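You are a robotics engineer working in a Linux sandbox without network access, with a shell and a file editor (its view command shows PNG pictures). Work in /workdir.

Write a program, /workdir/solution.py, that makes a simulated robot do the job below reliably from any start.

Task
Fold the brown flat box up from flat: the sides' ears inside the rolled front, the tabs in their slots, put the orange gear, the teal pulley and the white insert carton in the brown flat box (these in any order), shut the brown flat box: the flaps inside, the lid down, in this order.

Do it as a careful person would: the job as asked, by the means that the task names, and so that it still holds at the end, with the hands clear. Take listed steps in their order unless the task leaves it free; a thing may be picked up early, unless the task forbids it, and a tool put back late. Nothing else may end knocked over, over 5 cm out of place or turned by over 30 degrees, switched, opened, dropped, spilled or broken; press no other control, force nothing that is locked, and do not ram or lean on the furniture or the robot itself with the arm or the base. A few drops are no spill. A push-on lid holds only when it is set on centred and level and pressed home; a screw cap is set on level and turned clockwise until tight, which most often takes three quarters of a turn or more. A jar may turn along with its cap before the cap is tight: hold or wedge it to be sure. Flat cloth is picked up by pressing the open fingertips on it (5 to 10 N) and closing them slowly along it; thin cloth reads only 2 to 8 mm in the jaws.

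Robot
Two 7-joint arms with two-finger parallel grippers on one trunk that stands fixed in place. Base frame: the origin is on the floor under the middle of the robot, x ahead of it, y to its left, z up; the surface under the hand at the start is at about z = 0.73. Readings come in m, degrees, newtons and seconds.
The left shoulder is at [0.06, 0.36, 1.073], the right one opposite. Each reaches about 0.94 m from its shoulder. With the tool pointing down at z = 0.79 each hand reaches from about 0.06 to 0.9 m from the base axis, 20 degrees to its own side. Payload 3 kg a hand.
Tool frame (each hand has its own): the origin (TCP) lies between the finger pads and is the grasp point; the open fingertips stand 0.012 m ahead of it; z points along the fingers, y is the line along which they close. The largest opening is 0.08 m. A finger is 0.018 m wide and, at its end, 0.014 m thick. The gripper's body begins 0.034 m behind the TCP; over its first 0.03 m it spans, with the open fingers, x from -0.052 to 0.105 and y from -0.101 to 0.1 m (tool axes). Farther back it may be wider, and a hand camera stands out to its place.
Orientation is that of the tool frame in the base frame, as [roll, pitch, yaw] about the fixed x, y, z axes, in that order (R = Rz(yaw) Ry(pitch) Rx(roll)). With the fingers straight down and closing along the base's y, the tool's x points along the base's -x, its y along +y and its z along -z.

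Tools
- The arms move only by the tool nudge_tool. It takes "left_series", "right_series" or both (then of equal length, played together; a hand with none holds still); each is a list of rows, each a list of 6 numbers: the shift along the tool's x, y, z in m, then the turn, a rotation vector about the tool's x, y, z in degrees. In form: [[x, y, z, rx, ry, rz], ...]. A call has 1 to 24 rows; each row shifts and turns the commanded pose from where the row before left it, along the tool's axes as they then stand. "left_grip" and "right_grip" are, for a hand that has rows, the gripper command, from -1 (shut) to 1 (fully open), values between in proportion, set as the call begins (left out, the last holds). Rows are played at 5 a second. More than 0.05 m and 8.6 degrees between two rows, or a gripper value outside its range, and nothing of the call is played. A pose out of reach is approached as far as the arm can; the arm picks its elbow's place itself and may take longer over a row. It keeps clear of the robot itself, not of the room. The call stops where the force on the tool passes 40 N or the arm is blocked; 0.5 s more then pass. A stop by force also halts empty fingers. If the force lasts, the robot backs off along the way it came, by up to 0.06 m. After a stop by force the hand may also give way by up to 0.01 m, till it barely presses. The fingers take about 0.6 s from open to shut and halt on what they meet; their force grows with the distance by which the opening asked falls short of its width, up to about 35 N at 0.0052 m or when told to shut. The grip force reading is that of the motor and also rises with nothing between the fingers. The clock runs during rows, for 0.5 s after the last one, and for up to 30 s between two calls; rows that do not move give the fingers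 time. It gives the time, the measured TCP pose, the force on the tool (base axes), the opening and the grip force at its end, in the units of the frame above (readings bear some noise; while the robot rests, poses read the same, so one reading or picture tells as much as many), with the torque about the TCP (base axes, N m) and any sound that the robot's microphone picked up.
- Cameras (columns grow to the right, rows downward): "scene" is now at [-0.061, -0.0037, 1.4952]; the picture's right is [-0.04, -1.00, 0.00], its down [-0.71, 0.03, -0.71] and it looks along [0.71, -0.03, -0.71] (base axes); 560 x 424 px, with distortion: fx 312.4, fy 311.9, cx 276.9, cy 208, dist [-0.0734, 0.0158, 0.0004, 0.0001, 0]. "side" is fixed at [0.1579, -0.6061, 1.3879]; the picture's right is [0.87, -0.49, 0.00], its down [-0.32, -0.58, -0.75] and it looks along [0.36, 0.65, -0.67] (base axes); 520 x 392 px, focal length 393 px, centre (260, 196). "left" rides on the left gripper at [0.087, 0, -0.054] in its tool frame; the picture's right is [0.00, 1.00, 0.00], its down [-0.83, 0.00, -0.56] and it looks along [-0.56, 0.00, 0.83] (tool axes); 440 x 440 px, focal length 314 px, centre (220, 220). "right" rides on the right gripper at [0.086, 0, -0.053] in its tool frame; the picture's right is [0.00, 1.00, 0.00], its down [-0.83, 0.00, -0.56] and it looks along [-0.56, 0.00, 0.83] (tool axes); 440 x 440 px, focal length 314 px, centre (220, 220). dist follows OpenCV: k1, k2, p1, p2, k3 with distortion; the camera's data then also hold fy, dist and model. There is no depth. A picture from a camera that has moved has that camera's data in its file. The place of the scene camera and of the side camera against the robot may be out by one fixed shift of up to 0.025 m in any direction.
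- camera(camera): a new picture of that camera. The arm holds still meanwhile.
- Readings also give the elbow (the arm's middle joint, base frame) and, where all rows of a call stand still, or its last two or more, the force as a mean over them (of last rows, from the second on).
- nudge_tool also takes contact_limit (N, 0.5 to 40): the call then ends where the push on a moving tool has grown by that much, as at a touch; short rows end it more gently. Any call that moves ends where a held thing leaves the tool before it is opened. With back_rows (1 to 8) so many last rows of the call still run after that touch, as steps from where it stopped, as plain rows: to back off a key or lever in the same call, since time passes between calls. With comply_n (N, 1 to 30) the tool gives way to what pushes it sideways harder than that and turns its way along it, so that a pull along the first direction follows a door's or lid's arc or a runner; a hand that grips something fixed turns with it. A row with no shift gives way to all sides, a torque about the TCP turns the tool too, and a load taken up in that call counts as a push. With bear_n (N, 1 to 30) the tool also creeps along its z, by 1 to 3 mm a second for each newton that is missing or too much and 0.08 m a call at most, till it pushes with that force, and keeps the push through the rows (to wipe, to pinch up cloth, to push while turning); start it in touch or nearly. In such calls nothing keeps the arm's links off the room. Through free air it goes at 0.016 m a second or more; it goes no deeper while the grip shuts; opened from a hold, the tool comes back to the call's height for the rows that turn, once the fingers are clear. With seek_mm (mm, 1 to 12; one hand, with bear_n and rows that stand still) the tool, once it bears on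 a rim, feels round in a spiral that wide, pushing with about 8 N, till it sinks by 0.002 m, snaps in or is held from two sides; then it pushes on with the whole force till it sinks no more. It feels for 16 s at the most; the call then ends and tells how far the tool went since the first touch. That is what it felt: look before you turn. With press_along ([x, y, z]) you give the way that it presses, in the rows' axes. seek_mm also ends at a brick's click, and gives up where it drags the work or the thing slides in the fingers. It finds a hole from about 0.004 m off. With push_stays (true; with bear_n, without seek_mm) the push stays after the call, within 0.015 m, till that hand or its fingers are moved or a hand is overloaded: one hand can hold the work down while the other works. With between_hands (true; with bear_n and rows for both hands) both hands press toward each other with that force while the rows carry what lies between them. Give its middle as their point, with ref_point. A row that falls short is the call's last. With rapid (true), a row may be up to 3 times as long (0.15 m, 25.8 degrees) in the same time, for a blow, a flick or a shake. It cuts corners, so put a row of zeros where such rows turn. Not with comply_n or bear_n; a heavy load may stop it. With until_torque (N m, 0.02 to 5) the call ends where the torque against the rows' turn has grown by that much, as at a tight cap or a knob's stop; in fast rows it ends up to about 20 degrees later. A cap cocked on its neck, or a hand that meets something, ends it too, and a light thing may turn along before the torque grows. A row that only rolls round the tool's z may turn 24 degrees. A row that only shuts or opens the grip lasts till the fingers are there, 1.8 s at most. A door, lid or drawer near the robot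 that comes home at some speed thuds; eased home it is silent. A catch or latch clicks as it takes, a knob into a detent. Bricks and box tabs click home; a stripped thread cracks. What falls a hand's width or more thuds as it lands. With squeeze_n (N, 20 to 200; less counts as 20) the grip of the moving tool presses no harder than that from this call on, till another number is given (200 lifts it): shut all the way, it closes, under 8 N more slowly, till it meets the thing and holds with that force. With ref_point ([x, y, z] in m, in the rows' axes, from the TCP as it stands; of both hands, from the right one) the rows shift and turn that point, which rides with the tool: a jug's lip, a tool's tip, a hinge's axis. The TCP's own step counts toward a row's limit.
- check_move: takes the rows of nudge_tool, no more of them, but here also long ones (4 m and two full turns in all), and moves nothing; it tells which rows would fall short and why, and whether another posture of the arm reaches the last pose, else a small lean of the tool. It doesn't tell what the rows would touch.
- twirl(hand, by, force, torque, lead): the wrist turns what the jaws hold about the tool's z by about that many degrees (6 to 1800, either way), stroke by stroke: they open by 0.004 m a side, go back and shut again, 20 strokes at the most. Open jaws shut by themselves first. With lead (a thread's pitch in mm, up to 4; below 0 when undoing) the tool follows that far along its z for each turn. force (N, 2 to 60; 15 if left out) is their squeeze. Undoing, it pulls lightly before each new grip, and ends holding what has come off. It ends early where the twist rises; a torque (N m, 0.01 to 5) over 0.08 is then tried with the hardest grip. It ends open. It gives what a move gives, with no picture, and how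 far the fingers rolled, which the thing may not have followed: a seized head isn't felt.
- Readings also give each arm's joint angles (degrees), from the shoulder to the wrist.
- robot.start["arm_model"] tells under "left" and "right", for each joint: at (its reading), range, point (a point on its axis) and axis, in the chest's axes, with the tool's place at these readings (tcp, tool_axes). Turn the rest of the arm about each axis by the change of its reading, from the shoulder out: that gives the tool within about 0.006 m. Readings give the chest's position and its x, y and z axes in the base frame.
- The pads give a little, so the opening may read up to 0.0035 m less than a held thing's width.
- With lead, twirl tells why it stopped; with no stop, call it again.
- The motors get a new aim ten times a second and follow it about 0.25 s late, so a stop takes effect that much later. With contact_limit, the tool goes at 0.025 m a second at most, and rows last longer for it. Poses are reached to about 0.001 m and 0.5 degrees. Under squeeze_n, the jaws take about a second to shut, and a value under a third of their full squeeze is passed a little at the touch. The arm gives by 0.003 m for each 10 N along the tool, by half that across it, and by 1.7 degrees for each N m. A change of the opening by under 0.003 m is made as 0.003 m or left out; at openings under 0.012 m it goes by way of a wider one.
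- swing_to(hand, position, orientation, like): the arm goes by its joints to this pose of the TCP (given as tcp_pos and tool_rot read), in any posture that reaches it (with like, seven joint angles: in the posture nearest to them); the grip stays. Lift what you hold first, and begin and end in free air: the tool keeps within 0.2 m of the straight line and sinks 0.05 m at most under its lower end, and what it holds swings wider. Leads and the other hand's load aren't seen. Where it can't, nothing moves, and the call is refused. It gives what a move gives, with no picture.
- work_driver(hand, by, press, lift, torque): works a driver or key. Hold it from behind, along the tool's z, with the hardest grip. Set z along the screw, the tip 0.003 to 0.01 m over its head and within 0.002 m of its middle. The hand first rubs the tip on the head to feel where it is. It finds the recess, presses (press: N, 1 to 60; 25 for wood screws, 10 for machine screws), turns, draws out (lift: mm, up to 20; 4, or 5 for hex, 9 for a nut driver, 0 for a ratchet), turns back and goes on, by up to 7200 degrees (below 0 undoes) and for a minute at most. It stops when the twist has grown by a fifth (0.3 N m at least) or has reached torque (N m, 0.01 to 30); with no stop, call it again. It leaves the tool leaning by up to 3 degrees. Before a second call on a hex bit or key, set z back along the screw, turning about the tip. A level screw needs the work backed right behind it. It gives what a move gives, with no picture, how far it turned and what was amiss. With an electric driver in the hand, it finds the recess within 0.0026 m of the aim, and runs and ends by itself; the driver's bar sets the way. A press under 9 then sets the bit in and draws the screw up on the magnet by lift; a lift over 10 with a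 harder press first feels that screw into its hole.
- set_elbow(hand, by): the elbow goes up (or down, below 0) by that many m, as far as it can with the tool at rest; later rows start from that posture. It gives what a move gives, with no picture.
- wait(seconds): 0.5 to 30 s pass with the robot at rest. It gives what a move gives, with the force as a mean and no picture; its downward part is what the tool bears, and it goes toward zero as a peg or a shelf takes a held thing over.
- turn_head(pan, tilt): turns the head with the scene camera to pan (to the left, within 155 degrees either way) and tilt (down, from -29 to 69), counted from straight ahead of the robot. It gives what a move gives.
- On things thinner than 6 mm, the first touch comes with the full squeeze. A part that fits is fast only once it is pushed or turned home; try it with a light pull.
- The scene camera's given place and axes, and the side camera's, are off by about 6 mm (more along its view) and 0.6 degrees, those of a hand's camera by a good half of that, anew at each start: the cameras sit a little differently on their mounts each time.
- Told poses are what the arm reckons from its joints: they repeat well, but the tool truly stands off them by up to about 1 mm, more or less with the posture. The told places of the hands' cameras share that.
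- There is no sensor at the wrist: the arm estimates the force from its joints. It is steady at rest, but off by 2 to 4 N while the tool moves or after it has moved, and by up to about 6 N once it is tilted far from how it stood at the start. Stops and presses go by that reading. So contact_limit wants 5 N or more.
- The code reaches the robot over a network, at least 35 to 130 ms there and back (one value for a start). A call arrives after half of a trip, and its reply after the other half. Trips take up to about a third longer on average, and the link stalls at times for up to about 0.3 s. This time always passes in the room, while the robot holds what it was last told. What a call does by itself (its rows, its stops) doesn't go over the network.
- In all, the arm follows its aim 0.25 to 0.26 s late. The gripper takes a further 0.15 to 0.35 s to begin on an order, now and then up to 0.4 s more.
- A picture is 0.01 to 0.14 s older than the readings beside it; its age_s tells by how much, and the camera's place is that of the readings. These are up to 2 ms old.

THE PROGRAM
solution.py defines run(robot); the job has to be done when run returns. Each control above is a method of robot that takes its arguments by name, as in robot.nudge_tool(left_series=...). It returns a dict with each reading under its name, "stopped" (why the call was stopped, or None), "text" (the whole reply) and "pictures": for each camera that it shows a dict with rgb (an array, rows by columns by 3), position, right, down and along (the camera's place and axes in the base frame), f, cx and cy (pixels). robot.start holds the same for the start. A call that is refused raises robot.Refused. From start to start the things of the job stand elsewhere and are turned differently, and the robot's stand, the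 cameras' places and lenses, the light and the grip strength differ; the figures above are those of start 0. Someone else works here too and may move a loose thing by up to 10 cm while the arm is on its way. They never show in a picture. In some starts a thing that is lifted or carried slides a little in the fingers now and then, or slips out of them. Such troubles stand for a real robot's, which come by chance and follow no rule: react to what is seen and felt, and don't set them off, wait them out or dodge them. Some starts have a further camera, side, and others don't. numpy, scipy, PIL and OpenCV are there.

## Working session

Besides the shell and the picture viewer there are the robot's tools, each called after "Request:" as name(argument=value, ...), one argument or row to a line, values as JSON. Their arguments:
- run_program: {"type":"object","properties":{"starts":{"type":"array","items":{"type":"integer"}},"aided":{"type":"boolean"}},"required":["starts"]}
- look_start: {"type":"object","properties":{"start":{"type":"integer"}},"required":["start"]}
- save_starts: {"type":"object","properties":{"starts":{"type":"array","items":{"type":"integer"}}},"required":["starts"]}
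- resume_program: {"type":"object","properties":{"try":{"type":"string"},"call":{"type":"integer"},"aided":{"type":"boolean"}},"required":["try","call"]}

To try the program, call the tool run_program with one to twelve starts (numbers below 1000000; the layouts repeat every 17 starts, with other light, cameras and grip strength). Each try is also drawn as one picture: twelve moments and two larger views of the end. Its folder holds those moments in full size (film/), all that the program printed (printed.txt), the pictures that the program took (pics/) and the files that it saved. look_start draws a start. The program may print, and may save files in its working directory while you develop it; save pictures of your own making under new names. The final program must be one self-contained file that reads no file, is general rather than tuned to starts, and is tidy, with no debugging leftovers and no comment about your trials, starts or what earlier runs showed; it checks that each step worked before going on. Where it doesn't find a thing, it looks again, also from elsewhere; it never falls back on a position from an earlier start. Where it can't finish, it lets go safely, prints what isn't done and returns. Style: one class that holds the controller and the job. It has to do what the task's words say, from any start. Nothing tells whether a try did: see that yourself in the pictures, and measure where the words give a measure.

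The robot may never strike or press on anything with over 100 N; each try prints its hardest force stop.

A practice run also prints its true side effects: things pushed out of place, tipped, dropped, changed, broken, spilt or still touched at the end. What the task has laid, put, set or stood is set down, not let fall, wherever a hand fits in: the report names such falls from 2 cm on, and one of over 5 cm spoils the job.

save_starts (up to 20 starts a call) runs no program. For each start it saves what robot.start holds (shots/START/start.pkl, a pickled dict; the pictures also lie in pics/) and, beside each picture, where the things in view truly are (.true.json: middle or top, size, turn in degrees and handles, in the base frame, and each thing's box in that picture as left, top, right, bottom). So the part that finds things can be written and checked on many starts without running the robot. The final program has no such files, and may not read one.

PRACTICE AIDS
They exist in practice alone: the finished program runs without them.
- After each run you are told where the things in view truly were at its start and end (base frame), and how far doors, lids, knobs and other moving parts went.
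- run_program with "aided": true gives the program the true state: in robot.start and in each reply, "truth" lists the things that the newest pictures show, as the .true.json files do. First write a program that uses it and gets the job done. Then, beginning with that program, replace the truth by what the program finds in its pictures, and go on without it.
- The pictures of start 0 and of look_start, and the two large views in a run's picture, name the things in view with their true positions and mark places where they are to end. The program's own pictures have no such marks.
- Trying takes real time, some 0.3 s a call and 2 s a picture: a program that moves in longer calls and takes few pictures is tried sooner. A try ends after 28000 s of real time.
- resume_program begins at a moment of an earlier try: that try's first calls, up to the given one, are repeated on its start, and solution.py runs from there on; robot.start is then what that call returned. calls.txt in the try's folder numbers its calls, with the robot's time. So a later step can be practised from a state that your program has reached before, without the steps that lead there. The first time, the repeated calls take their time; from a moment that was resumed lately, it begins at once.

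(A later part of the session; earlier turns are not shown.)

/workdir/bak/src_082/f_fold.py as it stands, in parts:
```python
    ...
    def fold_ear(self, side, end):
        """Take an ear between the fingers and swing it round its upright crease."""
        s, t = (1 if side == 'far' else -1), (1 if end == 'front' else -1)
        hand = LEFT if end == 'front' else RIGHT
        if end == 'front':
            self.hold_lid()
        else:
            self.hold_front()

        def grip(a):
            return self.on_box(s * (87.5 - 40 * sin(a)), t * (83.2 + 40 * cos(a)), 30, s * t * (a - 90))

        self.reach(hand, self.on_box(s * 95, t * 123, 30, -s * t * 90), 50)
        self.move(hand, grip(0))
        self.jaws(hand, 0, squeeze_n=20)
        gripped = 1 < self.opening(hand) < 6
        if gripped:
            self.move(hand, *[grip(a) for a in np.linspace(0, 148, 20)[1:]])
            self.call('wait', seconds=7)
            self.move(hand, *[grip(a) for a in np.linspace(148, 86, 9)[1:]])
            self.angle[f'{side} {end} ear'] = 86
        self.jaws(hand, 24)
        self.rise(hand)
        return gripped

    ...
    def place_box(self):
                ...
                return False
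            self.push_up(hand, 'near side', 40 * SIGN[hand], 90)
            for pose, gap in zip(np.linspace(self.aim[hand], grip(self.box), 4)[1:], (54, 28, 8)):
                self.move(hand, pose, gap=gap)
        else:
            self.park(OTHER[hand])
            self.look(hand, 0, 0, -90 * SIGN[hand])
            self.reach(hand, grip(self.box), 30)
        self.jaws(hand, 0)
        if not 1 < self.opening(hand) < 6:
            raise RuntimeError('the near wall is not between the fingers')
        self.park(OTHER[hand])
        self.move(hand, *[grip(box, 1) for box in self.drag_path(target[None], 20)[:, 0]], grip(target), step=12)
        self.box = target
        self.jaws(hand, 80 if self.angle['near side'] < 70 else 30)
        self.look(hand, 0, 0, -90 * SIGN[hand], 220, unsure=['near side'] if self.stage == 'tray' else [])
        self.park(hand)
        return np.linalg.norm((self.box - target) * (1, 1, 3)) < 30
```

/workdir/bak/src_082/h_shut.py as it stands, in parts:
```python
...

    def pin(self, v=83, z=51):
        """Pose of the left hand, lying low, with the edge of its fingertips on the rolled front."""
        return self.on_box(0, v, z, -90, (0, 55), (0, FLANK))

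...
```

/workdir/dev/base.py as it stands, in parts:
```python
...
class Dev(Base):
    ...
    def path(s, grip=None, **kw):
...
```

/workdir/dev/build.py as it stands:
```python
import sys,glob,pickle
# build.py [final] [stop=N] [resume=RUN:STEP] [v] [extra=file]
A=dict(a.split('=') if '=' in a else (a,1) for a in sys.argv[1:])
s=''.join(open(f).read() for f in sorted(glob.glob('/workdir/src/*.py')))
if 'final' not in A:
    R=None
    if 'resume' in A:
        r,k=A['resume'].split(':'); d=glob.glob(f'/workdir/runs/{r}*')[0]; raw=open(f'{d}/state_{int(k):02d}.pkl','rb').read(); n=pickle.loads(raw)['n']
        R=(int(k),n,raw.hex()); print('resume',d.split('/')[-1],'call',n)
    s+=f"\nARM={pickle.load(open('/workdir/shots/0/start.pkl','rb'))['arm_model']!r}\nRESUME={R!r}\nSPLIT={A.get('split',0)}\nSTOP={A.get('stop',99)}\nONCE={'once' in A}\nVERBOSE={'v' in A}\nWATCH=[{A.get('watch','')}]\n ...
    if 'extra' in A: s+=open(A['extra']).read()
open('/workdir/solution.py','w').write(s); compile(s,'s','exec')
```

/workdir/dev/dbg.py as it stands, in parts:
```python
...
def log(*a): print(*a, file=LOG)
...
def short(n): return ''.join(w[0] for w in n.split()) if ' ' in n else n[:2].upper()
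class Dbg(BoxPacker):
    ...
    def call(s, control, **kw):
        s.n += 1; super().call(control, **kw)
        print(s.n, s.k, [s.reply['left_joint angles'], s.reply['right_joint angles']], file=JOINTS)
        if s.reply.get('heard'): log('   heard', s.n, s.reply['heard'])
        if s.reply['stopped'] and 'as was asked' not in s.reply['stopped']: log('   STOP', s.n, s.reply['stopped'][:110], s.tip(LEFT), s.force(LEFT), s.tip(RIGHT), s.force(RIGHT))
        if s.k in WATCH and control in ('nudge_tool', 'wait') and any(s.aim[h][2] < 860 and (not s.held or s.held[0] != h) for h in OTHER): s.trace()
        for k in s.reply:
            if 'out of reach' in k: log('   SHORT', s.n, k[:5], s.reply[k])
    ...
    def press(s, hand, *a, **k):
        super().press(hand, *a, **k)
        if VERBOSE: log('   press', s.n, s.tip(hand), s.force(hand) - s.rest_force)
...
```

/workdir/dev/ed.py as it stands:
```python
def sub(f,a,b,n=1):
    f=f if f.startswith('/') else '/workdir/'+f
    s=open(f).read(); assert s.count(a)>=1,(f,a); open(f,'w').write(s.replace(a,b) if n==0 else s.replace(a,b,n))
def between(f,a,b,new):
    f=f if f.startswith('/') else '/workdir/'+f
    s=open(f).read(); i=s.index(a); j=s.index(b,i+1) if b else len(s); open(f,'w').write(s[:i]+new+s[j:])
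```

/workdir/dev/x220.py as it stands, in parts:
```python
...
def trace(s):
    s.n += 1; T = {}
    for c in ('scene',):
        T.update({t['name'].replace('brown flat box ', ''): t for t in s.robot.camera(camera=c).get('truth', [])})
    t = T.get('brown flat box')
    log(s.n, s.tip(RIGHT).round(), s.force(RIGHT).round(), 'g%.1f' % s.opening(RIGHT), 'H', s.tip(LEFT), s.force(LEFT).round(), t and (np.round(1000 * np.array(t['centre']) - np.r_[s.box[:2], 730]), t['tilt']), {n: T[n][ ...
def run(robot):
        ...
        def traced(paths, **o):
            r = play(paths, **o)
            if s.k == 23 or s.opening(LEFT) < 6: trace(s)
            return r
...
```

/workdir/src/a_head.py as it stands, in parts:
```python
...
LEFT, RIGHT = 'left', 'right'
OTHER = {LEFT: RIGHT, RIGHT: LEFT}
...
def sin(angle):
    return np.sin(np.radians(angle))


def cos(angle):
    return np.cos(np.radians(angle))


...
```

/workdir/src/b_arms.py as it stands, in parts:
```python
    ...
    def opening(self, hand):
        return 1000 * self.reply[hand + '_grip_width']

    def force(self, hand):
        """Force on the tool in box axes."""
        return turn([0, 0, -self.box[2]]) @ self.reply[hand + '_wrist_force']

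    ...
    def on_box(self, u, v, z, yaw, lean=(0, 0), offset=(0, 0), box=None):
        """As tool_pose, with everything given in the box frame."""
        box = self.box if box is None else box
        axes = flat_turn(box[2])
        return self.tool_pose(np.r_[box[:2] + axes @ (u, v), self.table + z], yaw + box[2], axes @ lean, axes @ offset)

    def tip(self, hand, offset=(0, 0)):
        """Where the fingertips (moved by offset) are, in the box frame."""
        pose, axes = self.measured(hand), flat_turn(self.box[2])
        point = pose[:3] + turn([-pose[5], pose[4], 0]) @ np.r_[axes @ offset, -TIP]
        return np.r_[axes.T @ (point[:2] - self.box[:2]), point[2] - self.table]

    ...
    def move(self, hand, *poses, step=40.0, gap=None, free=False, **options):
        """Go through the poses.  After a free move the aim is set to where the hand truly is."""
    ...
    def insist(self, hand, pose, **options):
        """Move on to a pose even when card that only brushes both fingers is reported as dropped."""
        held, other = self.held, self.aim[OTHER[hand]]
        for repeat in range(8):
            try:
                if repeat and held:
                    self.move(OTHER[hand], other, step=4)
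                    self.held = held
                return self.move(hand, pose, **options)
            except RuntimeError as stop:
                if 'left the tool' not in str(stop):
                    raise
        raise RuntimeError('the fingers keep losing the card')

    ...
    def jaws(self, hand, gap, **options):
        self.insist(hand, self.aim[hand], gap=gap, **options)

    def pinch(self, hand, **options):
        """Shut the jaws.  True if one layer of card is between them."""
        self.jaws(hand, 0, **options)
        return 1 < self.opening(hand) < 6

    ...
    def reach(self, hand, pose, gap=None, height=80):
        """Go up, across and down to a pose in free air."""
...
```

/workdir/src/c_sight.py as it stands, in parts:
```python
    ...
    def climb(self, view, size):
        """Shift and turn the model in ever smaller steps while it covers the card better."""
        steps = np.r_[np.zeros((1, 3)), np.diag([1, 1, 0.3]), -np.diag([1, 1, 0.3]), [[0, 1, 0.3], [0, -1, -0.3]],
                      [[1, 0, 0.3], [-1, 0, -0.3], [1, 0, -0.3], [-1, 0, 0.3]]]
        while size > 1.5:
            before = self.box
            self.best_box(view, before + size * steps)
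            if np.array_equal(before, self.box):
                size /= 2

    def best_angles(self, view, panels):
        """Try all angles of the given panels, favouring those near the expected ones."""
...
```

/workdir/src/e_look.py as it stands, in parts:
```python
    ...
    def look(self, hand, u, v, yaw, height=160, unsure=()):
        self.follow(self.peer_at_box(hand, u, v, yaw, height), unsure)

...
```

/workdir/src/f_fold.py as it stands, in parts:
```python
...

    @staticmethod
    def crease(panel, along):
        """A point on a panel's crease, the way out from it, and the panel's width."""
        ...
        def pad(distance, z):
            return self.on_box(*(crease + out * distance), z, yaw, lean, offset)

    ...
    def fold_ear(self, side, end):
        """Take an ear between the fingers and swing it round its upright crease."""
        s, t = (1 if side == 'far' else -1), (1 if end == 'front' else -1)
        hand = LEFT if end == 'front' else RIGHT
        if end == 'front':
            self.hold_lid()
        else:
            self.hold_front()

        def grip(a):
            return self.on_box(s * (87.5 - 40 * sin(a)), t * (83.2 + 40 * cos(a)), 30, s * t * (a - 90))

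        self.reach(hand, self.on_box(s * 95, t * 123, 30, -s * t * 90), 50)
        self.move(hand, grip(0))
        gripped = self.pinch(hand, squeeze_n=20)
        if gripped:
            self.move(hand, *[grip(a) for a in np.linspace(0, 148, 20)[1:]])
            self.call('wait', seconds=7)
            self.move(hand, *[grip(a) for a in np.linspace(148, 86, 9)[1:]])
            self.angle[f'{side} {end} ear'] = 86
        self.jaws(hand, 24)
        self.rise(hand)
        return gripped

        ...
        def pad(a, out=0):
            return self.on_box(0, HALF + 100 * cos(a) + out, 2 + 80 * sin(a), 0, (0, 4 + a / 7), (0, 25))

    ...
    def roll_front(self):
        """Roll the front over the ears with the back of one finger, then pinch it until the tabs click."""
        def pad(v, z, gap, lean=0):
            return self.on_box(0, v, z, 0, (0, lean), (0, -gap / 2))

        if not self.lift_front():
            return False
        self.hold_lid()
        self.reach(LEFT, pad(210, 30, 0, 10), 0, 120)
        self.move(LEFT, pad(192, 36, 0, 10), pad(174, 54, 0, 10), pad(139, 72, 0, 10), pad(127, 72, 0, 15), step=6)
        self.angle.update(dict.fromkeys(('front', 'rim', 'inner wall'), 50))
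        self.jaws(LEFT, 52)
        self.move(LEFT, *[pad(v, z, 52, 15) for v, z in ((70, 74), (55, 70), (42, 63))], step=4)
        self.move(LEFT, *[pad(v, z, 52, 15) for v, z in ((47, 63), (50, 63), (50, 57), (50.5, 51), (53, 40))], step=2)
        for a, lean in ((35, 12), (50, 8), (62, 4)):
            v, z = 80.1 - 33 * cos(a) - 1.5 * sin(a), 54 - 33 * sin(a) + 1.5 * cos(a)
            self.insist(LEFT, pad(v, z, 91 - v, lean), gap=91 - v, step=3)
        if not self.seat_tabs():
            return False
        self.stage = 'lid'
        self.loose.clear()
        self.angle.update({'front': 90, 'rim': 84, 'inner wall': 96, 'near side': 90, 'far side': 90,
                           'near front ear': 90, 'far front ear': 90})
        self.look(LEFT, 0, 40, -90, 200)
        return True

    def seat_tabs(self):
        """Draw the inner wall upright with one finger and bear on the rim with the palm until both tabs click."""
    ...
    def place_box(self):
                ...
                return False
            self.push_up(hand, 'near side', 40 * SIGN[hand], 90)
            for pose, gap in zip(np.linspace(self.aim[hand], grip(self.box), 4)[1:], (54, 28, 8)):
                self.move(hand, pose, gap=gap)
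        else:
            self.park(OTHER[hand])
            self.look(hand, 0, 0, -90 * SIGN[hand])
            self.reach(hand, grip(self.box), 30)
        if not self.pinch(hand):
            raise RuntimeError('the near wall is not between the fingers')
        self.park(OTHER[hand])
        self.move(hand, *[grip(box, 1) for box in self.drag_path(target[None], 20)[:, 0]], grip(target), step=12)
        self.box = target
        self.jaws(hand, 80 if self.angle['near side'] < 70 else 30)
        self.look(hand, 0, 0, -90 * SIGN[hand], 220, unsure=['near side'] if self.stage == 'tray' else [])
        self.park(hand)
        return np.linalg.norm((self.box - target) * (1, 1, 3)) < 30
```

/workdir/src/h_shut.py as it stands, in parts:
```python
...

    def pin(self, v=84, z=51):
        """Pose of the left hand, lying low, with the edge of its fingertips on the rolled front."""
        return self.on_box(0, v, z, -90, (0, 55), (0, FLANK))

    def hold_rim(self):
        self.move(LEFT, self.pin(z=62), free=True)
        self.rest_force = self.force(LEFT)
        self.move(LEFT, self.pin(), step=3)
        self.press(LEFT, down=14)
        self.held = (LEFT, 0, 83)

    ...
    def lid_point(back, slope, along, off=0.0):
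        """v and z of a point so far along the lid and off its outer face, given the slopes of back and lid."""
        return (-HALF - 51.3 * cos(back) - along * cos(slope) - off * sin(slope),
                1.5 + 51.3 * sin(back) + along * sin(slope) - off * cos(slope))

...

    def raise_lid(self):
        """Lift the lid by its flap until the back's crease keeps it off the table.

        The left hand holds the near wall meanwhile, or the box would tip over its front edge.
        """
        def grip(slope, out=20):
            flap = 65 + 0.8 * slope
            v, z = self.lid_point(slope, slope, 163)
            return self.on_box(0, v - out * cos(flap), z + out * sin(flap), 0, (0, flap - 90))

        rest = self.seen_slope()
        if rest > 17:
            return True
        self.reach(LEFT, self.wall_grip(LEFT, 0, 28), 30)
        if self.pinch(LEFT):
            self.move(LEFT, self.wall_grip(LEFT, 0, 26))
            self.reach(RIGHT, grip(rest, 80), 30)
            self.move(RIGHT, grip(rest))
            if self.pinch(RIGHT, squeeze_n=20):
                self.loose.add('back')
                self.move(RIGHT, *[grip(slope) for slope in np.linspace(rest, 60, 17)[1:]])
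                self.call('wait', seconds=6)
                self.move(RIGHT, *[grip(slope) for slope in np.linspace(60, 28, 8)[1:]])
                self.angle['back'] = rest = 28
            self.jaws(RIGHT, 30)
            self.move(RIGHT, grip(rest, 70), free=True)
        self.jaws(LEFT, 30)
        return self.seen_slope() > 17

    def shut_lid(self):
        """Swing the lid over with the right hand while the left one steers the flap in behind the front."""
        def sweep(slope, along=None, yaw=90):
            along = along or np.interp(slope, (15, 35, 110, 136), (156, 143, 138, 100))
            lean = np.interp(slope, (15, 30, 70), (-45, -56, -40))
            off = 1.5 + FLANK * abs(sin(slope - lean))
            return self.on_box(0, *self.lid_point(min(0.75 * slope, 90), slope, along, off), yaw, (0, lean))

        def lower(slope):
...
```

```bash
cd /workdir; cat runs/090_start220/log.txt | cut -c1-230; python3 dev/clr.py 090 80
```

```text
   look 510 r 1.0 [562.6 -52.7  -2.4] err [-1.4  0.3  0.6] RI 84/88 iw 96/91 nbe 86/77
514 [  -2. -197.  241.] [-0.  1. -1.] g49.8 H [-86.2  -0.1  28. ] [-1. -1. -1.] (array([ 1., -0.,  2.]), 0) {'back wall': -0.0}
516 [  -2. -197.  241.] [-0.  1. -1.] g49.8 H [-86.1  -0.   28. ] [-2. -1.  2.] (array([ 1., -0.,  1.]), 0) {'back wall': 0.0}
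518 [  -1. -334.   81.] [-1.  0.  2.] g29.8 H [-86.  -0.  28.] [-3. -0.  4.] (array([ 1., -0.,  1.]), 0) {'back wall': 0.0, 'lid': -0.0, 'lid flap': 58.7}
520 [   0. -335.   74.] [-1.  0.  2.] g29.8 H [-86.  -0.  28.] [-3. -2.  4.] (array([ 1., -0.,  1.]), 0) {'back wall': 0.0, 'lid': -0.0, 'lid flap': 58.7}
522 [   1. -310.   19.] [-2.  0.  1.] g29.8 H [-86.    0.1  28. ] [-3. -1.  5.] (array([ 1., -0.,  1.]), 0) {'back wall': 0.0, 'lid': -0.0, 'lid flap': 58.7}
524 [   0. -309.   19.] [-2.  0.  0.] g2.9 H [-86.  -0.  28.] [-2. -0.  4.] (array([ 1., -0.,  1.]), 0) {'back wall': 0.0, 'lid': 0.0, 'lid flap': 64.7}
526 [  -0. -185.  204.] [-1.  1. -7.] g2.9 H [-85.4  -0.6  32.6] [ 1. -1. 10.] (array([ 2., -2.,  7.]), 3) {'back wall': 20.6, 'lid': 45.5, 'lid flap': 42.8}
529 [  -0. -276.  122.] [-1.  3. -1.] g2.9 H [-85.8   0.1  28.5] [ 2. -2.  3.] (array([ 1., -0.,  3.]), 1) {'back wall': 12.9, 'lid': 18.4, 'lid flap': 55.2}
531 [  -0. -276.  122.] [-1.  0.  1.] g29.9 H [-85.9   0.7  27.5] [ 1. -2.  1.] (array([1., 1., 1.]), 0) {'back wall': 8.7, 'lid': 17.3, 'lid flap': 55.1}
533 [  -0. -279.  171.] [-1.  0. -1.] g29.9 H [-86.    1.   27.5] [ 1. -2.  1.] (array([1., 1., 1.]), 0) {'back wall': 8.8, 'lid': 17.2, 'lid flap': 55.1}
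   look 539 r 0.7 0.7 [562.6 -53.2  -2.4] err [-1.4 -1.2  0.6] LI 0/17
raise True 18.886950690531798 0.0
540 [   0. -199.  240.] [-1. -1. -2.] g29.9 H [ -0.2 105.1 107.4] [-0. -4. -1.] (array([1., 1., 1.]), 0) {'lid': 17.2, 'lid flap': 55.1}
542 [   0. -199.  241.] [-0. -1. -2.] g29.9 H [-0.9 79.  68.2] [ 1. -4. -0.] (array([1., 1., 1.]), 0) {'lid': 17.2, 'lid flap': 55.1}
544 [  -0. -199.  241.] [-0. -1. -2.] g29.9 H [ 0.8 78.7 61.5] [-0. -3.  7.] (array([1., 1., 1.]), 0) {'lid': 17.2, 'lid flap': 55.1}
546 [  -0. -199.  241.] [-0. -1. -2.] g29.9 H [ 0.3 78.9 61.3] [-0. -3. 12.] (array([1., 1., 1.]), 0) {'lid': 17.2, 'lid flap': 55.1}
548 [   1. -291.   44.] [-2.  1.  1.] g0.0 H [ 0.3 78.4 61.5] [ 1. -4. 13.] (array([1., 1., 1.]), 0) {'lid': 17.2, 'lid flap': 55.1}
550 [  1. -18. 133.] [-2. -0.  2.] g0.0 H [ 0.6 78.7 61.5] [ 1. -4. 13.] (array([1., 1., 1.]), 0) {'lid': 113.7, 'lid flap': 55.1}
552 [  1. -36. 101.] [-2. -0.  2.] g0.0 H [ 0.7 78.6 61.5] [ 1. -4. 13.] (array([1., 1., 1.]), 0) {'back wall': 24.9, 'lid': 116.4, 'lid flap': 55.1}
554 [  1. -66.  75.] [-2.  1.  2.] g79.8 H [ 0.7 78.6 61.5] [ 0. -2. 12.] (array([1., 1., 1.]), 0) {'back wall': 22.6, 'lid': 119.3, 'lid flap': 55.1}
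556 [  1. -59.  72.] [-6. -7.  9.] g80.0 H [ 0.5 78.6 61.5] [ 0. -2. 12.] (array([1., 1., 1.]), 0) {'back wall': 28.1, 'lid': 126.1, 'lid flap': 55.1}
558 [  1. -55.  69.] [-3. -3.  7.] g79.6 H [ 0.3 78.3 67.6] [-1. -4. -0.] (array([ 1., 13.,  1.]), 0) {'back wall': 16.5, 'lid': 126.1, 'lid flap': 55.0}
560 [  2. -51.  68.] [-6. -8. 20.] g78.9 H [ -0.4 134.2  86.4] [-1. -6. -2.] (array([ 2., 17.,  1.]), 0) {'back wall': 17.1, 'lid': 126.4, 'lid flap': 55.0}
Traceback (most recent call last):
  File "solution.py", line 1439, in run
    log('shut', s.shut_lid()); s.call('wait', seconds=10); trace(s)
                ~~~~~~~~~~^^
  File "solution.py", line 1217, in shut_lid
    check_lid()
    ~~~~~~~~~^^
  File "solution.py", line 1195, in check_lid
    raise RuntimeError('the lid is stuck')
RuntimeError: the lid is stuck

090_start220 22:78 l6-hand@527
```

```bash
cd /workdir; python3 - <<'E'
import cv2,numpy as np,glob,os
d='runs/084_start220/pics/'
F=[f for f in sorted(glob.glob(d+'*.png')) if 'scene' not in f and int(os.path.basename(f)[:3])>230 and int(os.path.basename(f)[:3])<500]
print([os.path.basename(f)[:-4] for f in F])
ims=[]
for f in F:
    im=cv2.resize(cv2.imread(f)[:360],(330,270),interpolation=cv2.INTER_AREA); cv2.putText(im,os.path.basename(f)[:-4],(4,16),0,.55,(0,255,255),2); ims.append(im)
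while len(ims)%5: ims.append(ims[0]*0)
cv2.imwrite('v/m.png',np.vstack([np.hstack(ims[i:i+5]) for i in range(0,len(ims),5)]))
E
grep -h -o -E "^END.*|[nf]be [0-9]+/[0-9]+" runs/082*/log.txt runs/075*/log.txt | grep -o -E "[nf]be [0-9]+/[0-9]+" | sort | uniq -c
```

```text
['236_left', '240_left', '257_left', '266_left', '276_left', '299_left', '306_left', '310_right', '321_right', '326_left', '339_left', '343_left', '352_left', '361_left', '371_left', '380_left', '395_left', '400_left', '415_left', '419_left', '435_left', '444_right', '463_right', '473_right', '476_right', '495_right']
     14 fbe 86/90
      8 nbe 86/89
      5 nbe 86/90
```

View /workdir/v/m.png

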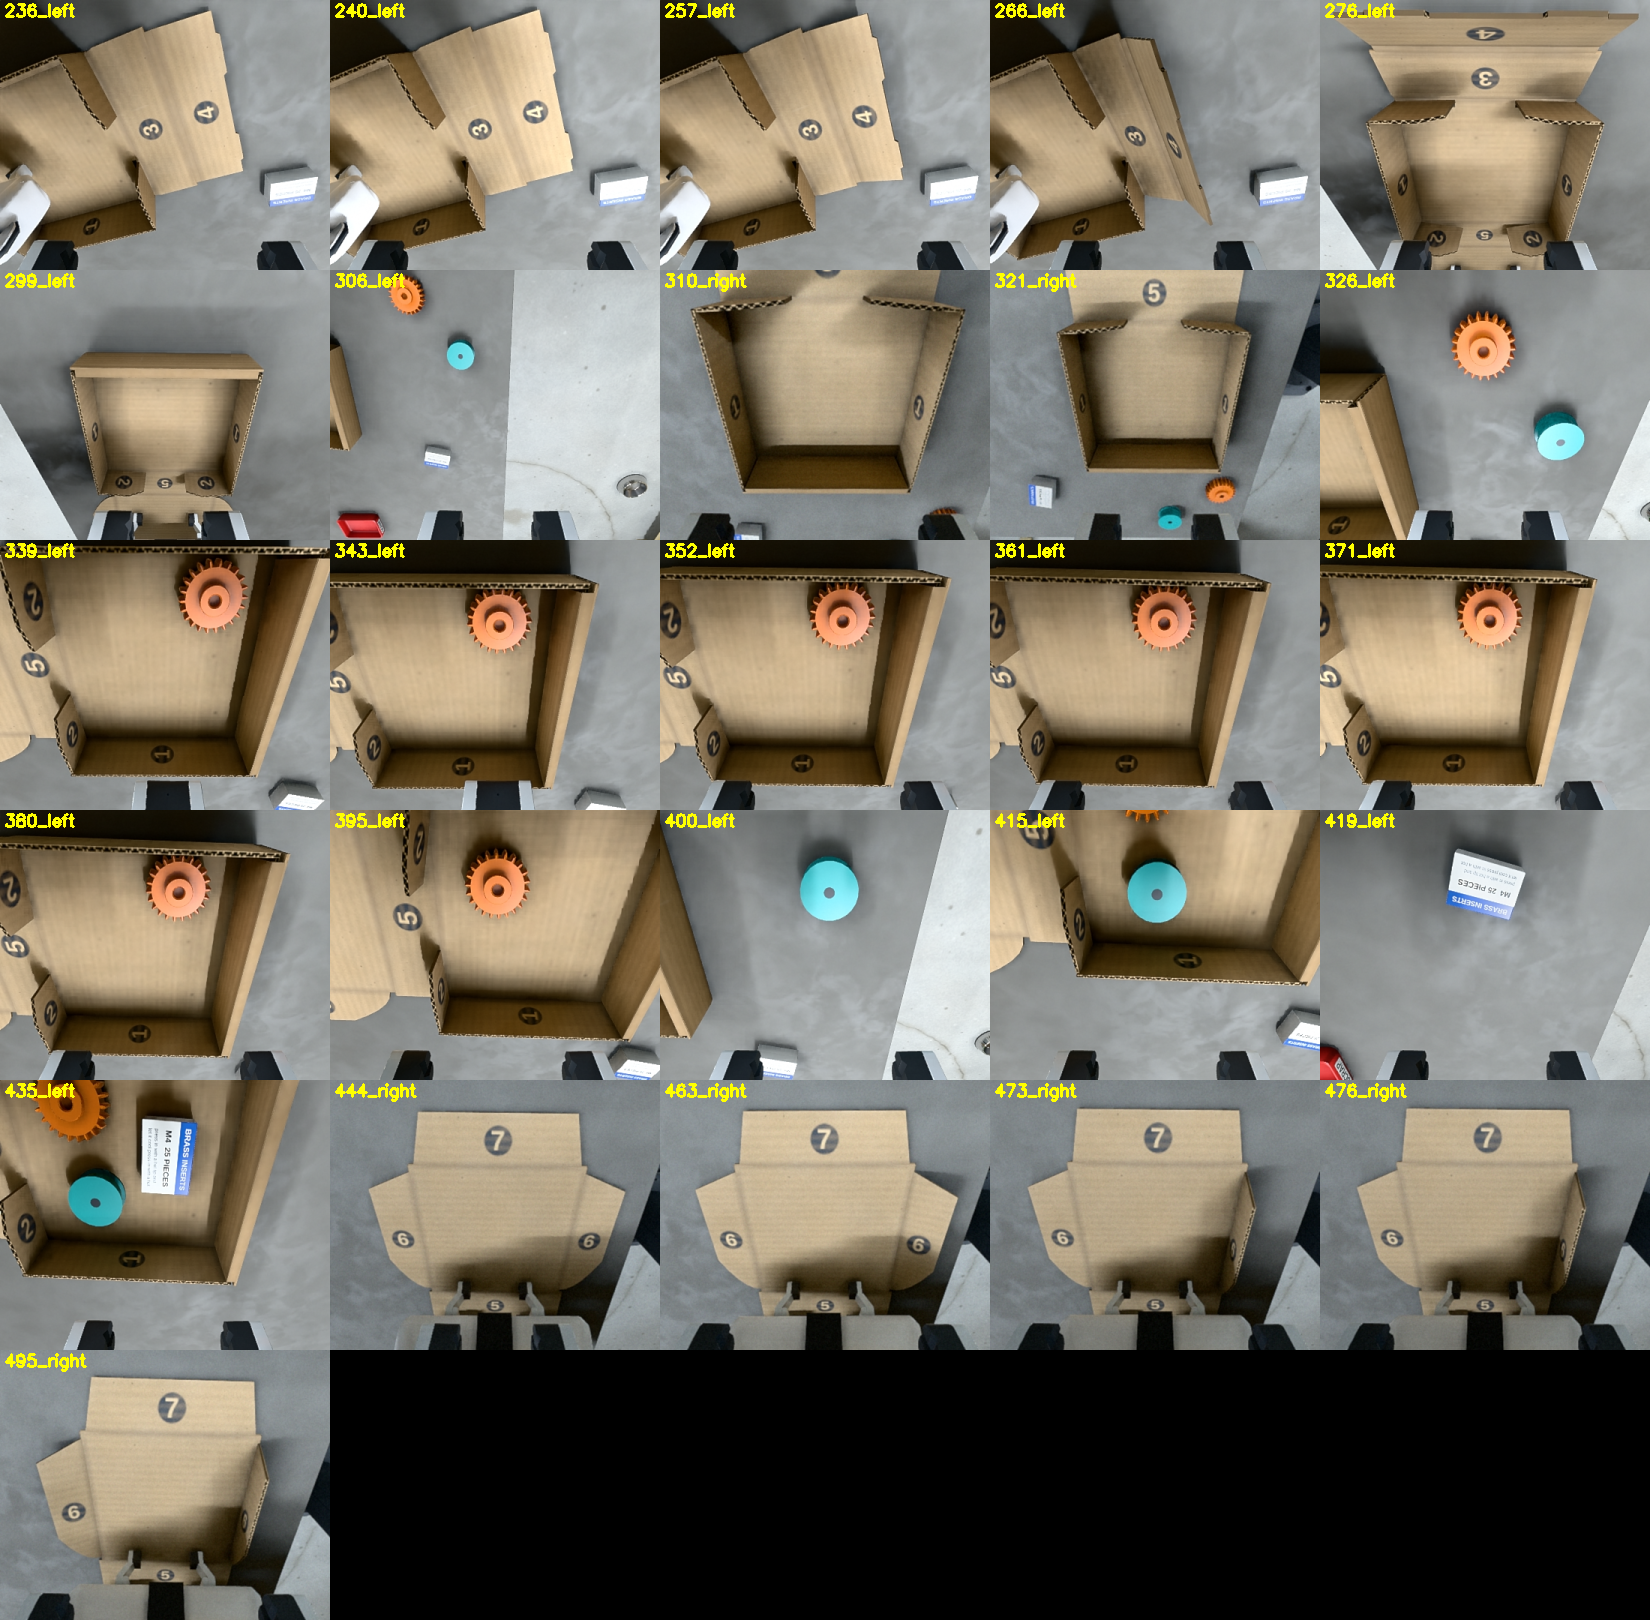

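```bash
cd /workdir && cp bak/src_082/h_shut.py bak/src_082/f_fold.py src/ && python3 - <<'E'
exec(open('/workdir/dev/ed.py').read())
sub('src/f_fold.py','''        self.jaws(hand, 0, squeeze_n=20)
        gripped = 1 < self.opening(hand) < 6
''','''        gripped = self.pinch(hand, squeeze_n=20)
''')
sub('src/f_fold.py','''        self.jaws(hand, 0)
        if not 1 < self.opening(hand) < 6:
            raise''','''        if not self.pinch(hand):
            raise''')
sub('src/h_shut.py','def pin(self, v=83, z=51)','def pin(self, v=84, z=51)')
between('src/h_shut.py','    def hold_rim(self):','    @staticmethod\n    def lid_point','''    def look_at_lid(self):
        self.look(RIGHT, 0, -150, 90, 240, unsure=[panel for panel in ('back', 'lid') if panel in self.loose])

    def hold_rim(self):
        if self.held != (LEFT, 0, 84):
            self.reach(LEFT, self.pin(110, 100), 60, 100)
            self.look_at_lid()
            self.move(LEFT, self.pin(z=62), free=True)
            self.rest_force = self.force(LEFT)
            self.move(LEFT, self.pin(), step=3)
            self.press(LEFT, down=14)
            self.held = (LEFT, 0, 84)

    def square_ears(self):
        """Push both back ears in, for one that stands out over the back keeps it from rising."""
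        self.reach(RIGHT, self.on_box(0, -118, 25, 90), 80)
        self.move(RIGHT, self.on_box(0, -87, 25, 90), self.on_box(0, -105, 25, 90), step=4)

''')
between('src/h_shut.py','    def raise_lid(self):','    def shut_lid(self):','''    def lid_slope(self):
        return self.angle['back'] + self.angle['lid']

    def raise_lid(self):
        """Lift the lid by its flap until the creases keep it off the table."""
        def grip(slope, out=20):
            flap = 65 + 0.85 * slope
            v, z = self.lid_point(0.7 * slope, slope, 163)
            return self.on_box(0, v - out * cos(flap), z + out * sin(flap), 0, (0, flap - 90))

        self.hold_rim()
        rest = self.lid_slope()
        if rest > 17:
            return True
        self.square_ears()
        self.reach(RIGHT, grip(rest, 80), 30)
        self.move(RIGHT, grip(rest))
        if self.pinch(RIGHT, squeeze_n=20):
            self.loose.update(('back', 'lid'))
            self.move(RIGHT, *[grip(slope) for slope in np.linspace(rest, 80, 20)[1:]])
            self.call('wait', seconds=6)
            self.move(RIGHT, *[grip(slope) for slope in np.linspace(80, 40, 8)[1:]])
            self.angle.update(back=24, lid=4)
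            rest = 40
        self.jaws(RIGHT, 30)
        self.move(RIGHT, grip(rest, 70), free=True)
        self.look_at_lid()
        return self.lid_slope() > 17

''')
sub('dev/x220.py','s.k == 23 or s.opening(LEFT) < 6','s.k == 23 or s.held')
sub('dev/x220.py',"('back wall', 'lid', 'lid flap')","('back wall', 'lid', 'lid flap', 'right back ear', 'left back ear')")
sub('dev/x220.py',"{n: T[n]['now'] for n","{short(n): T[n]['now'] for n")
E
python3 dev/build.py resume=085_start220:22 extra=dev/x220.py
```

```text
resume 085_start220 call 463
```

Request:
resume_program(
  try="084_start220",
  call=503,
  aided=true,
)

```text
start 220: the program ran to its end; ended at 963 s after 85 calls; force stops 0; side effects: none; picture: runs/091_start220/film.png
truly, at the start (base frame, m): brown flat box middle [0.603, -0.142, 0.731], turned 173.0 degrees; orange gear middle [0.456, 0.08, 0.741], turned 141.0 degrees; brown flat box inside top [0.603, -0.144, 0.733], turned 173.0 degrees; teal pulley middle [0.537, 0.15, 0.74], turned 23.0 degrees; white insert carton middle [0.752, 0.085, 0.74], turned -104.0 degrees; brown flat box lid middle [0.576, -0.359, 0.731], turned to 0.0 degrees (shut 90.0, open 0.0); brown flat box back wall middle [0.589, -0.253, 0.731], turned to -0.0 degrees (shut 90.0, open 0.0); brown flat box right lid wing middle [0.474, -0.35, 0.731], turned to 0.0 degrees (shut 90.0, open 0.0); brown flat box left lid wing middle [0.677, -0.375, 0.731], turned to 0.0 degrees (shut 90.0, open 0.0); brown flat box lid flap middle [0.563, -0.461, 0.731], turned to 0.0 degrees (shut 90.0, open 0.0); brown flat box right back ear middle [0.478, -0.239, 0.731], turned to 0.0 degrees (shut 90.0, open 0.0); brown flat box left back ear middle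 [0.7, -0.267, 0.731], turned to 0.0 degrees (shut 90.0, open 0.0); brown flat box inner wall middle [0.624, 0.026, 0.731], turned to -0.0 degrees (shut 90.0, open 0.0); brown flat box right side middle [0.492, -0.128, 0.731], turned to 0.0 degrees (shut 90.0, open 0.0); brown flat box left side middle [0.714, -0.156, 0.731], turned to 0.0 degrees (shut 90.0, open 0.0); brown flat box wall top middle [0.621, -0.002, 0.731], turned to -0.0 degrees (shut 90.0, open 0.0)
truly, at the end (base frame, m): brown flat box middle [0.565, -0.046, 0.731], turned 178.0 degrees; orange gear middle [0.531, -0.083, 0.744], turned 167.0 degrees; brown flat box inside top [0.564, -0.048, 0.733], turned 178.0 degrees; teal pulley middle [0.598, -0.076, 0.743], turned 52.0 degrees; white insert carton middle [0.565, -0.019, 0.743], turned -3.0 degrees; brown flat box lid middle [0.564, -0.053, 0.78], turned to 93.6 degrees (shut 90.0, open 0.0); brown flat box right lid wing middle [0.483, -0.047, 0.76], turned to 92.5 degrees (shut 90.0, open 0.0); brown flat box wall top middle [0.568, 0.037, 0.783], turned to 87.8 degrees (shut 90.0, open 0.0); brown flat box right side middle [0.478, -0.043, 0.757], turned to 89.5 degrees (shut 90.0, open 0.0); brown flat box right back ear middle [0.503, -0.128, 0.757], turned to 89.5 degrees (shut 90.0, open 0.0); brown flat box back wall middle [0.561, -0.134, 0.757], turned to 87.9 degrees (shut 90.0, open 0.0); brown flat box lid flap middle [0.568, 0.029, 0.757], turned to 86.2 degrees (shut 90.0, open 0.0); brown flat box inner wall middle [0.568, 0.033, 0.758], turned to 91.4 degrees (shut 90.0, open 0.0); brown flat box front wall middle [0.568, 0.04, 0.757], turned to 89.4 degrees (shut 90.0, open 0.0); brown flat box left lid wing middle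 [0.646, -0.054, 0.76], turned to 91.9 degrees (shut 90.0, open 0.0); brown flat box left back ear middle [0.619, -0.132, 0.757], turned to 89.9 degrees (shut 90.0, open 0.0)
truly, parts that move: brown flat box lid turns from 90 (shut) to 0 (open) degrees: 0 at the start, -0.6 to 93.6 on the way, 93.6 at the end; brown flat box back wall turns from 90 (shut) to 0 (open) degrees: -0 at the start, -0 to 90.5 on the way, 87.9 at the end; brown flat box right lid wing turns from 90 (shut) to 0 (open) degrees: 0 at the start, 0 to 93.1 on the way, 92.5 at the end; brown flat box left lid wing turns from 90 (shut) to 0 (open) degrees: 0 at the start, 0 to 92.6 on the way, 91.9 at the end; brown flat box lid flap turns from 90 (shut) to 0 (open) degrees: 0 at the start, 0 to 108.7 on the way, 86.2 at the end; brown flat box right back ear turns from 90 (shut) to 0 (open) degrees: 0 at the start, 0 to 90 on the way, 89.5 at the end; brown flat box left back ear turns from 90 (shut) to 0 (open) degrees: 0 at the start, 0 to 90.2 on the way, 89.9 at the end; brown flat box inner wall turns from 90 (shut) to 0 (open) degrees: -0 at the start, -0 to 91.4 on the way, 91.4 at the end
```

```bash
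cd /workdir; cat runs/091_start220/log.txt | sed 's/array//' | cut -c1-200; python3 dev/clr.py 091 80
```

```text
   look 510 r 1.0 [562.7 -52.8  -2.4] err [-1.3  0.2  0.6] RI 84/88 iw 96/91 nbe 86/77
516 [   0. -118.   80.] [-1.  0. -0.] g79.8 H [ 0.9 79.5 61.1] [-1. -3. 14.] (([ 1., -0.,  2.]), 0) {'bw': -0.0, 'LI': 0.0, 'rbe': 77.1, 'lbe': 85.6}
518 [  -0. -117.   25.] [-2.  1. -0.] g79.8 H [ 0.9 79.6 61. ] [-1. -2. 15.] (([ 1., -0.,  2.]), 0) {'bw': -0.0, 'LI': 0.0, 'rbe': 77.1, 'lbe': 85.6}
520 [   1. -105.   25.] [-1.  2. -0.] g79.8 H [ 0.9 79.6 61. ] [-1. -2. 14.] (([ 1., -0.,  2.]), 0) {'bw': -0.0, 'LI': 0.0, 'rbe': 85.9, 'lbe': 86.2}
522 [   0. -105.   81.] [-0.  0. -2.] g79.8 H [ 0.9 79.6 61. ] [-0. -2. 14.] (([ 1., -0.,  1.]), 0) {'bw': -0.0, 'LI': 0.0, 'rbe': 85.9, 'lbe': 86.2}
524 [   2. -334.   80.] [-2.  1.  0.] g30.4 H [ 0.9 79.7 61. ] [ 1. -2. 14.] (([ 1., -0.,  1.]), 0) {'LI': 0.0, 'lf': 58.7}
526 [   1. -335.   74.] [-2.  1.  1.] g30.4 H [ 0.9 79.7 61. ] [ 1. -2. 13.] (([ 1., -0.,  1.]), 0) {'LI': 0.0, 'lf': 58.7}
528 [  -0. -309.   19.] [-1. -0.  1.] g30.4 H [ 1.  79.8 61. ] [-0. -2. 16.] (([ 1., -0.,  1.]), 0) {'LI': 0.0, 'lf': 58.7}
530 [  -0. -309.   20.] [-3. -0.  1.] g2.9 H [ 0.9 79.8 61. ] [ 0. -2. 14.] (([ 1., -0.,  1.]), 0) {'LI': 0.2, 'lf': 64.8}
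532 [  -0. -129.  221.] [-0. -2.  3.] g2.9 H [ 0.8 79.6 60.9] [ 1. -3. 14.] (([ 1., -1.,  1.]), 0) {'LI': 14.3, 'lf': 55.9}
535 [  -0. -253.  151.] [ 0. -1.  3.] g2.9 H [ 0.7 79.7 60.9] [-0. -1. 14.] (([ 1., -1.,  1.]), 0) {'LI': 2.8, 'lf': 62.0}
537 [  -1. -254.  151.] [-1.  1.  0.] g29.9 H [ 0.7 79.8 60.9] [-0. -2. 14.] (([ 1., -1.,  1.]), 0) {'LI': 0.7, 'lf': 60.2}
539 [  -0. -245.  199.] [-0.  1. -2.] g29.9 H [ 0.7 79.6 60.9] [ 0. -2. 13.] (([ 1., -1.,  1.]), 0) {'LI': -0.6, 'lf': 58.9}
541 [  -0. -198.  241.] [-0. -0. -1.] g29.9 H [ 0.7 79.7 60.9] [-1. -2. 13.] (([ 1., -1.,  1.]), 0) {'lf': 58.9, 'rbe': 85.9, 'lbe': 86.2}
   look 543 r 0.98 [563.4 -51.8  -2.7] err [-0.6  2.2  0.3] RI 84/88 iw 96/91 LI 2/-1
raise True 23.408865961096733 1.838337084113712
544 [  -0. -199.  241.] [-1. -0. -1.] g29.9 H [-0.3 78.6 60.9] [-1. -2. 13.] (([ 1., -2.,  1.]), 0) {'LI': -0.6, 'lf': 58.9, 'rbe': 85.9, 'lbe': 86.2}
546 [  -1. -292.   43.] [-2.  1.  1.] g0.0 H [-0.3 78.7 60.9] [-1. -2. 14.] (([ 1., -2.,  1.]), 0) {'LI': -0.6, 'lf': 58.9, 'rbe': 85.9, 'lbe': 86.2}
548 [  0. -20. 133.] [-2.  0.  3.] g0.0 H [-0.4 78.7 61.1] [ 0. -3. 14.] (([ 1., -2.,  1.]), 0) {'bw': 90.5, 'LI': 41.1, 'lf': 58.7, 'rbe': 90.0}
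550 [  0. -38. 101.] [-4. -1.  0.] g0.0 H [-0.4 78.7 61.1] [ 0. -4. 13.] (([ 1., -2.,  1.]), 0) {'bw': 90.5, 'LI': 47.0, 'lf': 58.6, 'rbe': 90.0, 'lbe': 90.0}
552 [ -0. -68.  73.] [-2. -1.  0.] g79.6 H [-0.4 78.5 61.1] [-0. -3. 13.] (([ 1., -2.,  1.]), 0) {'bw': 90.5, 'LI': 49.3, 'lf': 58.5, 'rbe': 90.0, 'lbe': 90.0}
554 [ -0. -58.  68.] [-3. -2.  1.] g79.6 H [-0.4 78.6 61.1] [-0. -3. 13.] (([ 1., -2.,  1.]), 0) {'bw': 90.5, 'LI': 57.4, 'lf': 58.5, 'rbe': 90.0, 'lbe': 90.1}
556 [  0. -56.  66.] [-2. -1.  1.] g79.8 H [-0.5 78.8 67.3] [ 1. -5. -1.] (([ 1., -0.,  1.]), 0) {'bw': 90.5, 'LI': 58.8, 'lf': 58.5, 'rbe': 90.0, 'lbe': 90.0}
558 [  0. -49.  60.] [-3. -1.  2.] g80.0 H [ -0.8 134.2  86.3] [ 1. -5. -2.] (([1., 7., 1.]), 0) {'bw': 90.5, 'LI': 62.9, 'lf': 58.5, 'rbe': 90.0, 'lbe': 90.0}
560 [  0. -50.  60.] [-2.  0.  1.] g80.0 H [ -0.7  94.  110.4] [-1. -3. -2.] (([2., 8., 1.]), 0) {'bw': 90.4, 'LI': 62.6, 'lf': 62.1, 'rbe': 89.9, 'lbe': 89.9}
562 [  1. -50.  60.] [-2. -3.  0.] g80.0 H [-0.  75.7 90.1] [1. 0. 1.] (([1., 9., 1.]), 0) {'bw': 85.6, 'LI': 68.2, 'lf': 108.7, 'rbe': 89.3, 'lbe': 89.3}
564 [  0. -50.  58.] [-2. -2.  1.] g79.7 H [-0.2 78.4 78.4] [ 1. -0.  0.] (([1., 8., 1.]), 0) {'bw': 85.3, 'LI': 73.0, 'lf': 108.2, 'rbe': 89.3, 'lbe': 89.3}
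566 [  0. -49.  55.] [-3. -2.  2.] g79.7 H [-0.2 79.1 70.5] [ 1. -0. -1.] (([1., 7., 1.]), 0) {'bw': 85.8, 'LI': 76.1, 'lf': 108.0, 'rbe': 89.3, 'lbe': 89.3}
568 [  0. -49.  53.] [-3. -0.  2.] g79.8 H [-0.9 80.3 62.5] [ 2.  0. -1.] (([1., 6., 1.]), 0) {'bw': 86.2, 'LI': 79.0, 'lf': 106.5, 'rbe': 89.3, 'lbe': 89.3}
570 [  0. -50.  52.] [-2. -2.  3.] g79.8 H [-0.5 81.4 62.6] [ 2.  1. -1.] (([1., 4., 1.]), 0) {'bw': 86.5, 'LI': 81.8, 'lf': 102.8, 'rbe': 89.4, 'lbe': 89.3}
572 [  0. -49.  51.] [-2.  0.  2.] g79.8 H [ -1.6 146.2 115.3] [ 0. -3. -2.] (([1., 6., 1.]), 0) {'bw': 86.6, 'LI': 82.0, 'lf': 92.0, 'rbe': 89.4, 'lbe': 89.3}
574 [  0. -50.  43.] [-0.  0.  2.] g79.8 H [ -1.6 146.1 115.4] [-0. -3. -2.] (([2., 6., 1.]), 0) {'bw': 88.1, 'LI': 93.0, 'rbe': 89.6, 'lbe': 90.2}
577 [  -0. -100.  259.] [-2.  1. -0.] g79.7 H [ -1.4 146.6 115.4] [ 1. -3. -1.] (([2., 6., 1.]), 0) {'bw': 87.9, 'LI': 93.6, 'lf': 86.2, 'rbe': 89.5}
579 [ -0. -99. 259.] [-1.  1.  1.] g79.7 H [-113.   447.8  247.9] [ 2. -1. -1.] (([2., 6., 1.]), 0) {'bw': 87.9, 'LI': 93.6, 'lf': 86.2, 'rbe': 89.5, 'lbe': 89.9}
581 [-58. -10. 261.] [-0. -0. -1.] g79.7 H [-113.3  447.2  247.8] [ 1.  0. -2.] (([2., 6., 1.]), 0) {'bw': 87.9, 'LI': 93.6, 'lf': 86.2, 'rbe': 89.5, 'lbe': 89.9}
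   look 586 r 0.95 [563.3 -46.1  -2.2] err [-1.7 -0.1 -0.2] LI 90/94 RI 84/88 iw 96/91 fbe 86/90
shut True
588 [-57. -13. 259.] [-1.  1. -0.] g79.7 H [-109.4  442.4  247.9] [ 1. -0. -0.] (([2., 0., 1.]), 0) {'bw': 87.9, 'LI': 93.6, 'lf': 86.2, 'rbe': 89.5, 'lbe': 89.9}
091_start220 23:55 hand-hand@569
```

```bash
cd /workdir; python3 - <<'E'
exec(open('/workdir/dev/ed.py').read())
sub('src/h_shut.py','''        self.look_at_lid()
        return self.lid_slope() > 17
''','''        before = self.box
        self.look_at_lid()
        if np.linalg.norm(self.box - before) < 5:       # the flat lid gave the truer place
            self.box = before
        return self.lid_slope() > 17
''')
sub('src/b_arms.py','''        """Move on to a pose even when card that only brushes both fingers is reported as dropped."""
''','''        """Move on to a pose even when card that only brushes both fingers is reported as dropped, or when
        the box slides under the holding hand and so overloads it."""
''')
sub('src/b_arms.py','''                if 'left the tool' not in str(stop):
                    raise
        raise RuntimeError('the fingers keep''','''                if not ('left the tool' in str(stop) or held and f'({OTHER[hand]} hand): the force' in str(stop)):
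                    raise
        raise RuntimeError('the fingers keep''')
between('src/f_fold.py','''        self.reach(LEFT, pad(210, 30, 0, 10), 0, 120)''','''        for a, lean in ((35, 12)''','''        if self.angle['rim'] > 50:      # rolled before: it lies curled, and only has to be stood up again
            self.reach(LEFT, pad(130, 62, 52, 30), 52, 120)
            self.move(LEFT, pad(48, 62, 52, 30), pad(46, 59, 52, 15), step=5)
        else:
            self.reach(LEFT, pad(210, 30, 0, 10), 0, 120)
            self.move(LEFT, pad(192, 36, 0, 10), pad(174, 54, 0, 10), pad(139, 72, 0, 10), pad(127, 72, 0, 15), step=6)
            self.angle.update(dict.fromkeys(('front', 'rim', 'inner wall'), 50))
            self.jaws(LEFT, 52)
            self.move(LEFT, *[pad(v, z, 52, 15) for v, z in ((70, 74), (55, 70), (42, 63))], step=4)
            self.move(LEFT, pad(47, 63, 52, 15), pad(50, 63, 52, 15), step=2)
        self.move(LEFT, *[pad(v, z, 52, 15) for v, z in ((50, 57), (50.5, 51), (53, 40))], step=2)
''')
sub('src/f_fold.py','''        if not self.seat_tabs():''','''        self.angle.update({'rim': 56, 'inner wall': 60})
        if not self.seat_tabs():''')
E
cat > dev/x213.py <<'E'

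_call = Dbg.call
def call(s, control, **kw):
    _call(s, control, **kw)
    if control == 'nudge_tool' and s.tip(LEFT)[2] < 90: log('   ', s.n, s.tip(LEFT), s.force(LEFT).round(), 'g%.1f/%.0f' % (s.opening(LEFT), s.reply['left_grip_force']), 'H', s.tip(RIGHT), s.force(RIGHT).round())
Dbg.call = call
E
git diff --no-index --stat bak/src_082 src | tail -6; python3 dev/build.py resume=085_start213:12 stop=13 extra=dev/x213.py
```

```text
resume 085_start213 call 248
bash: git: command not found
```

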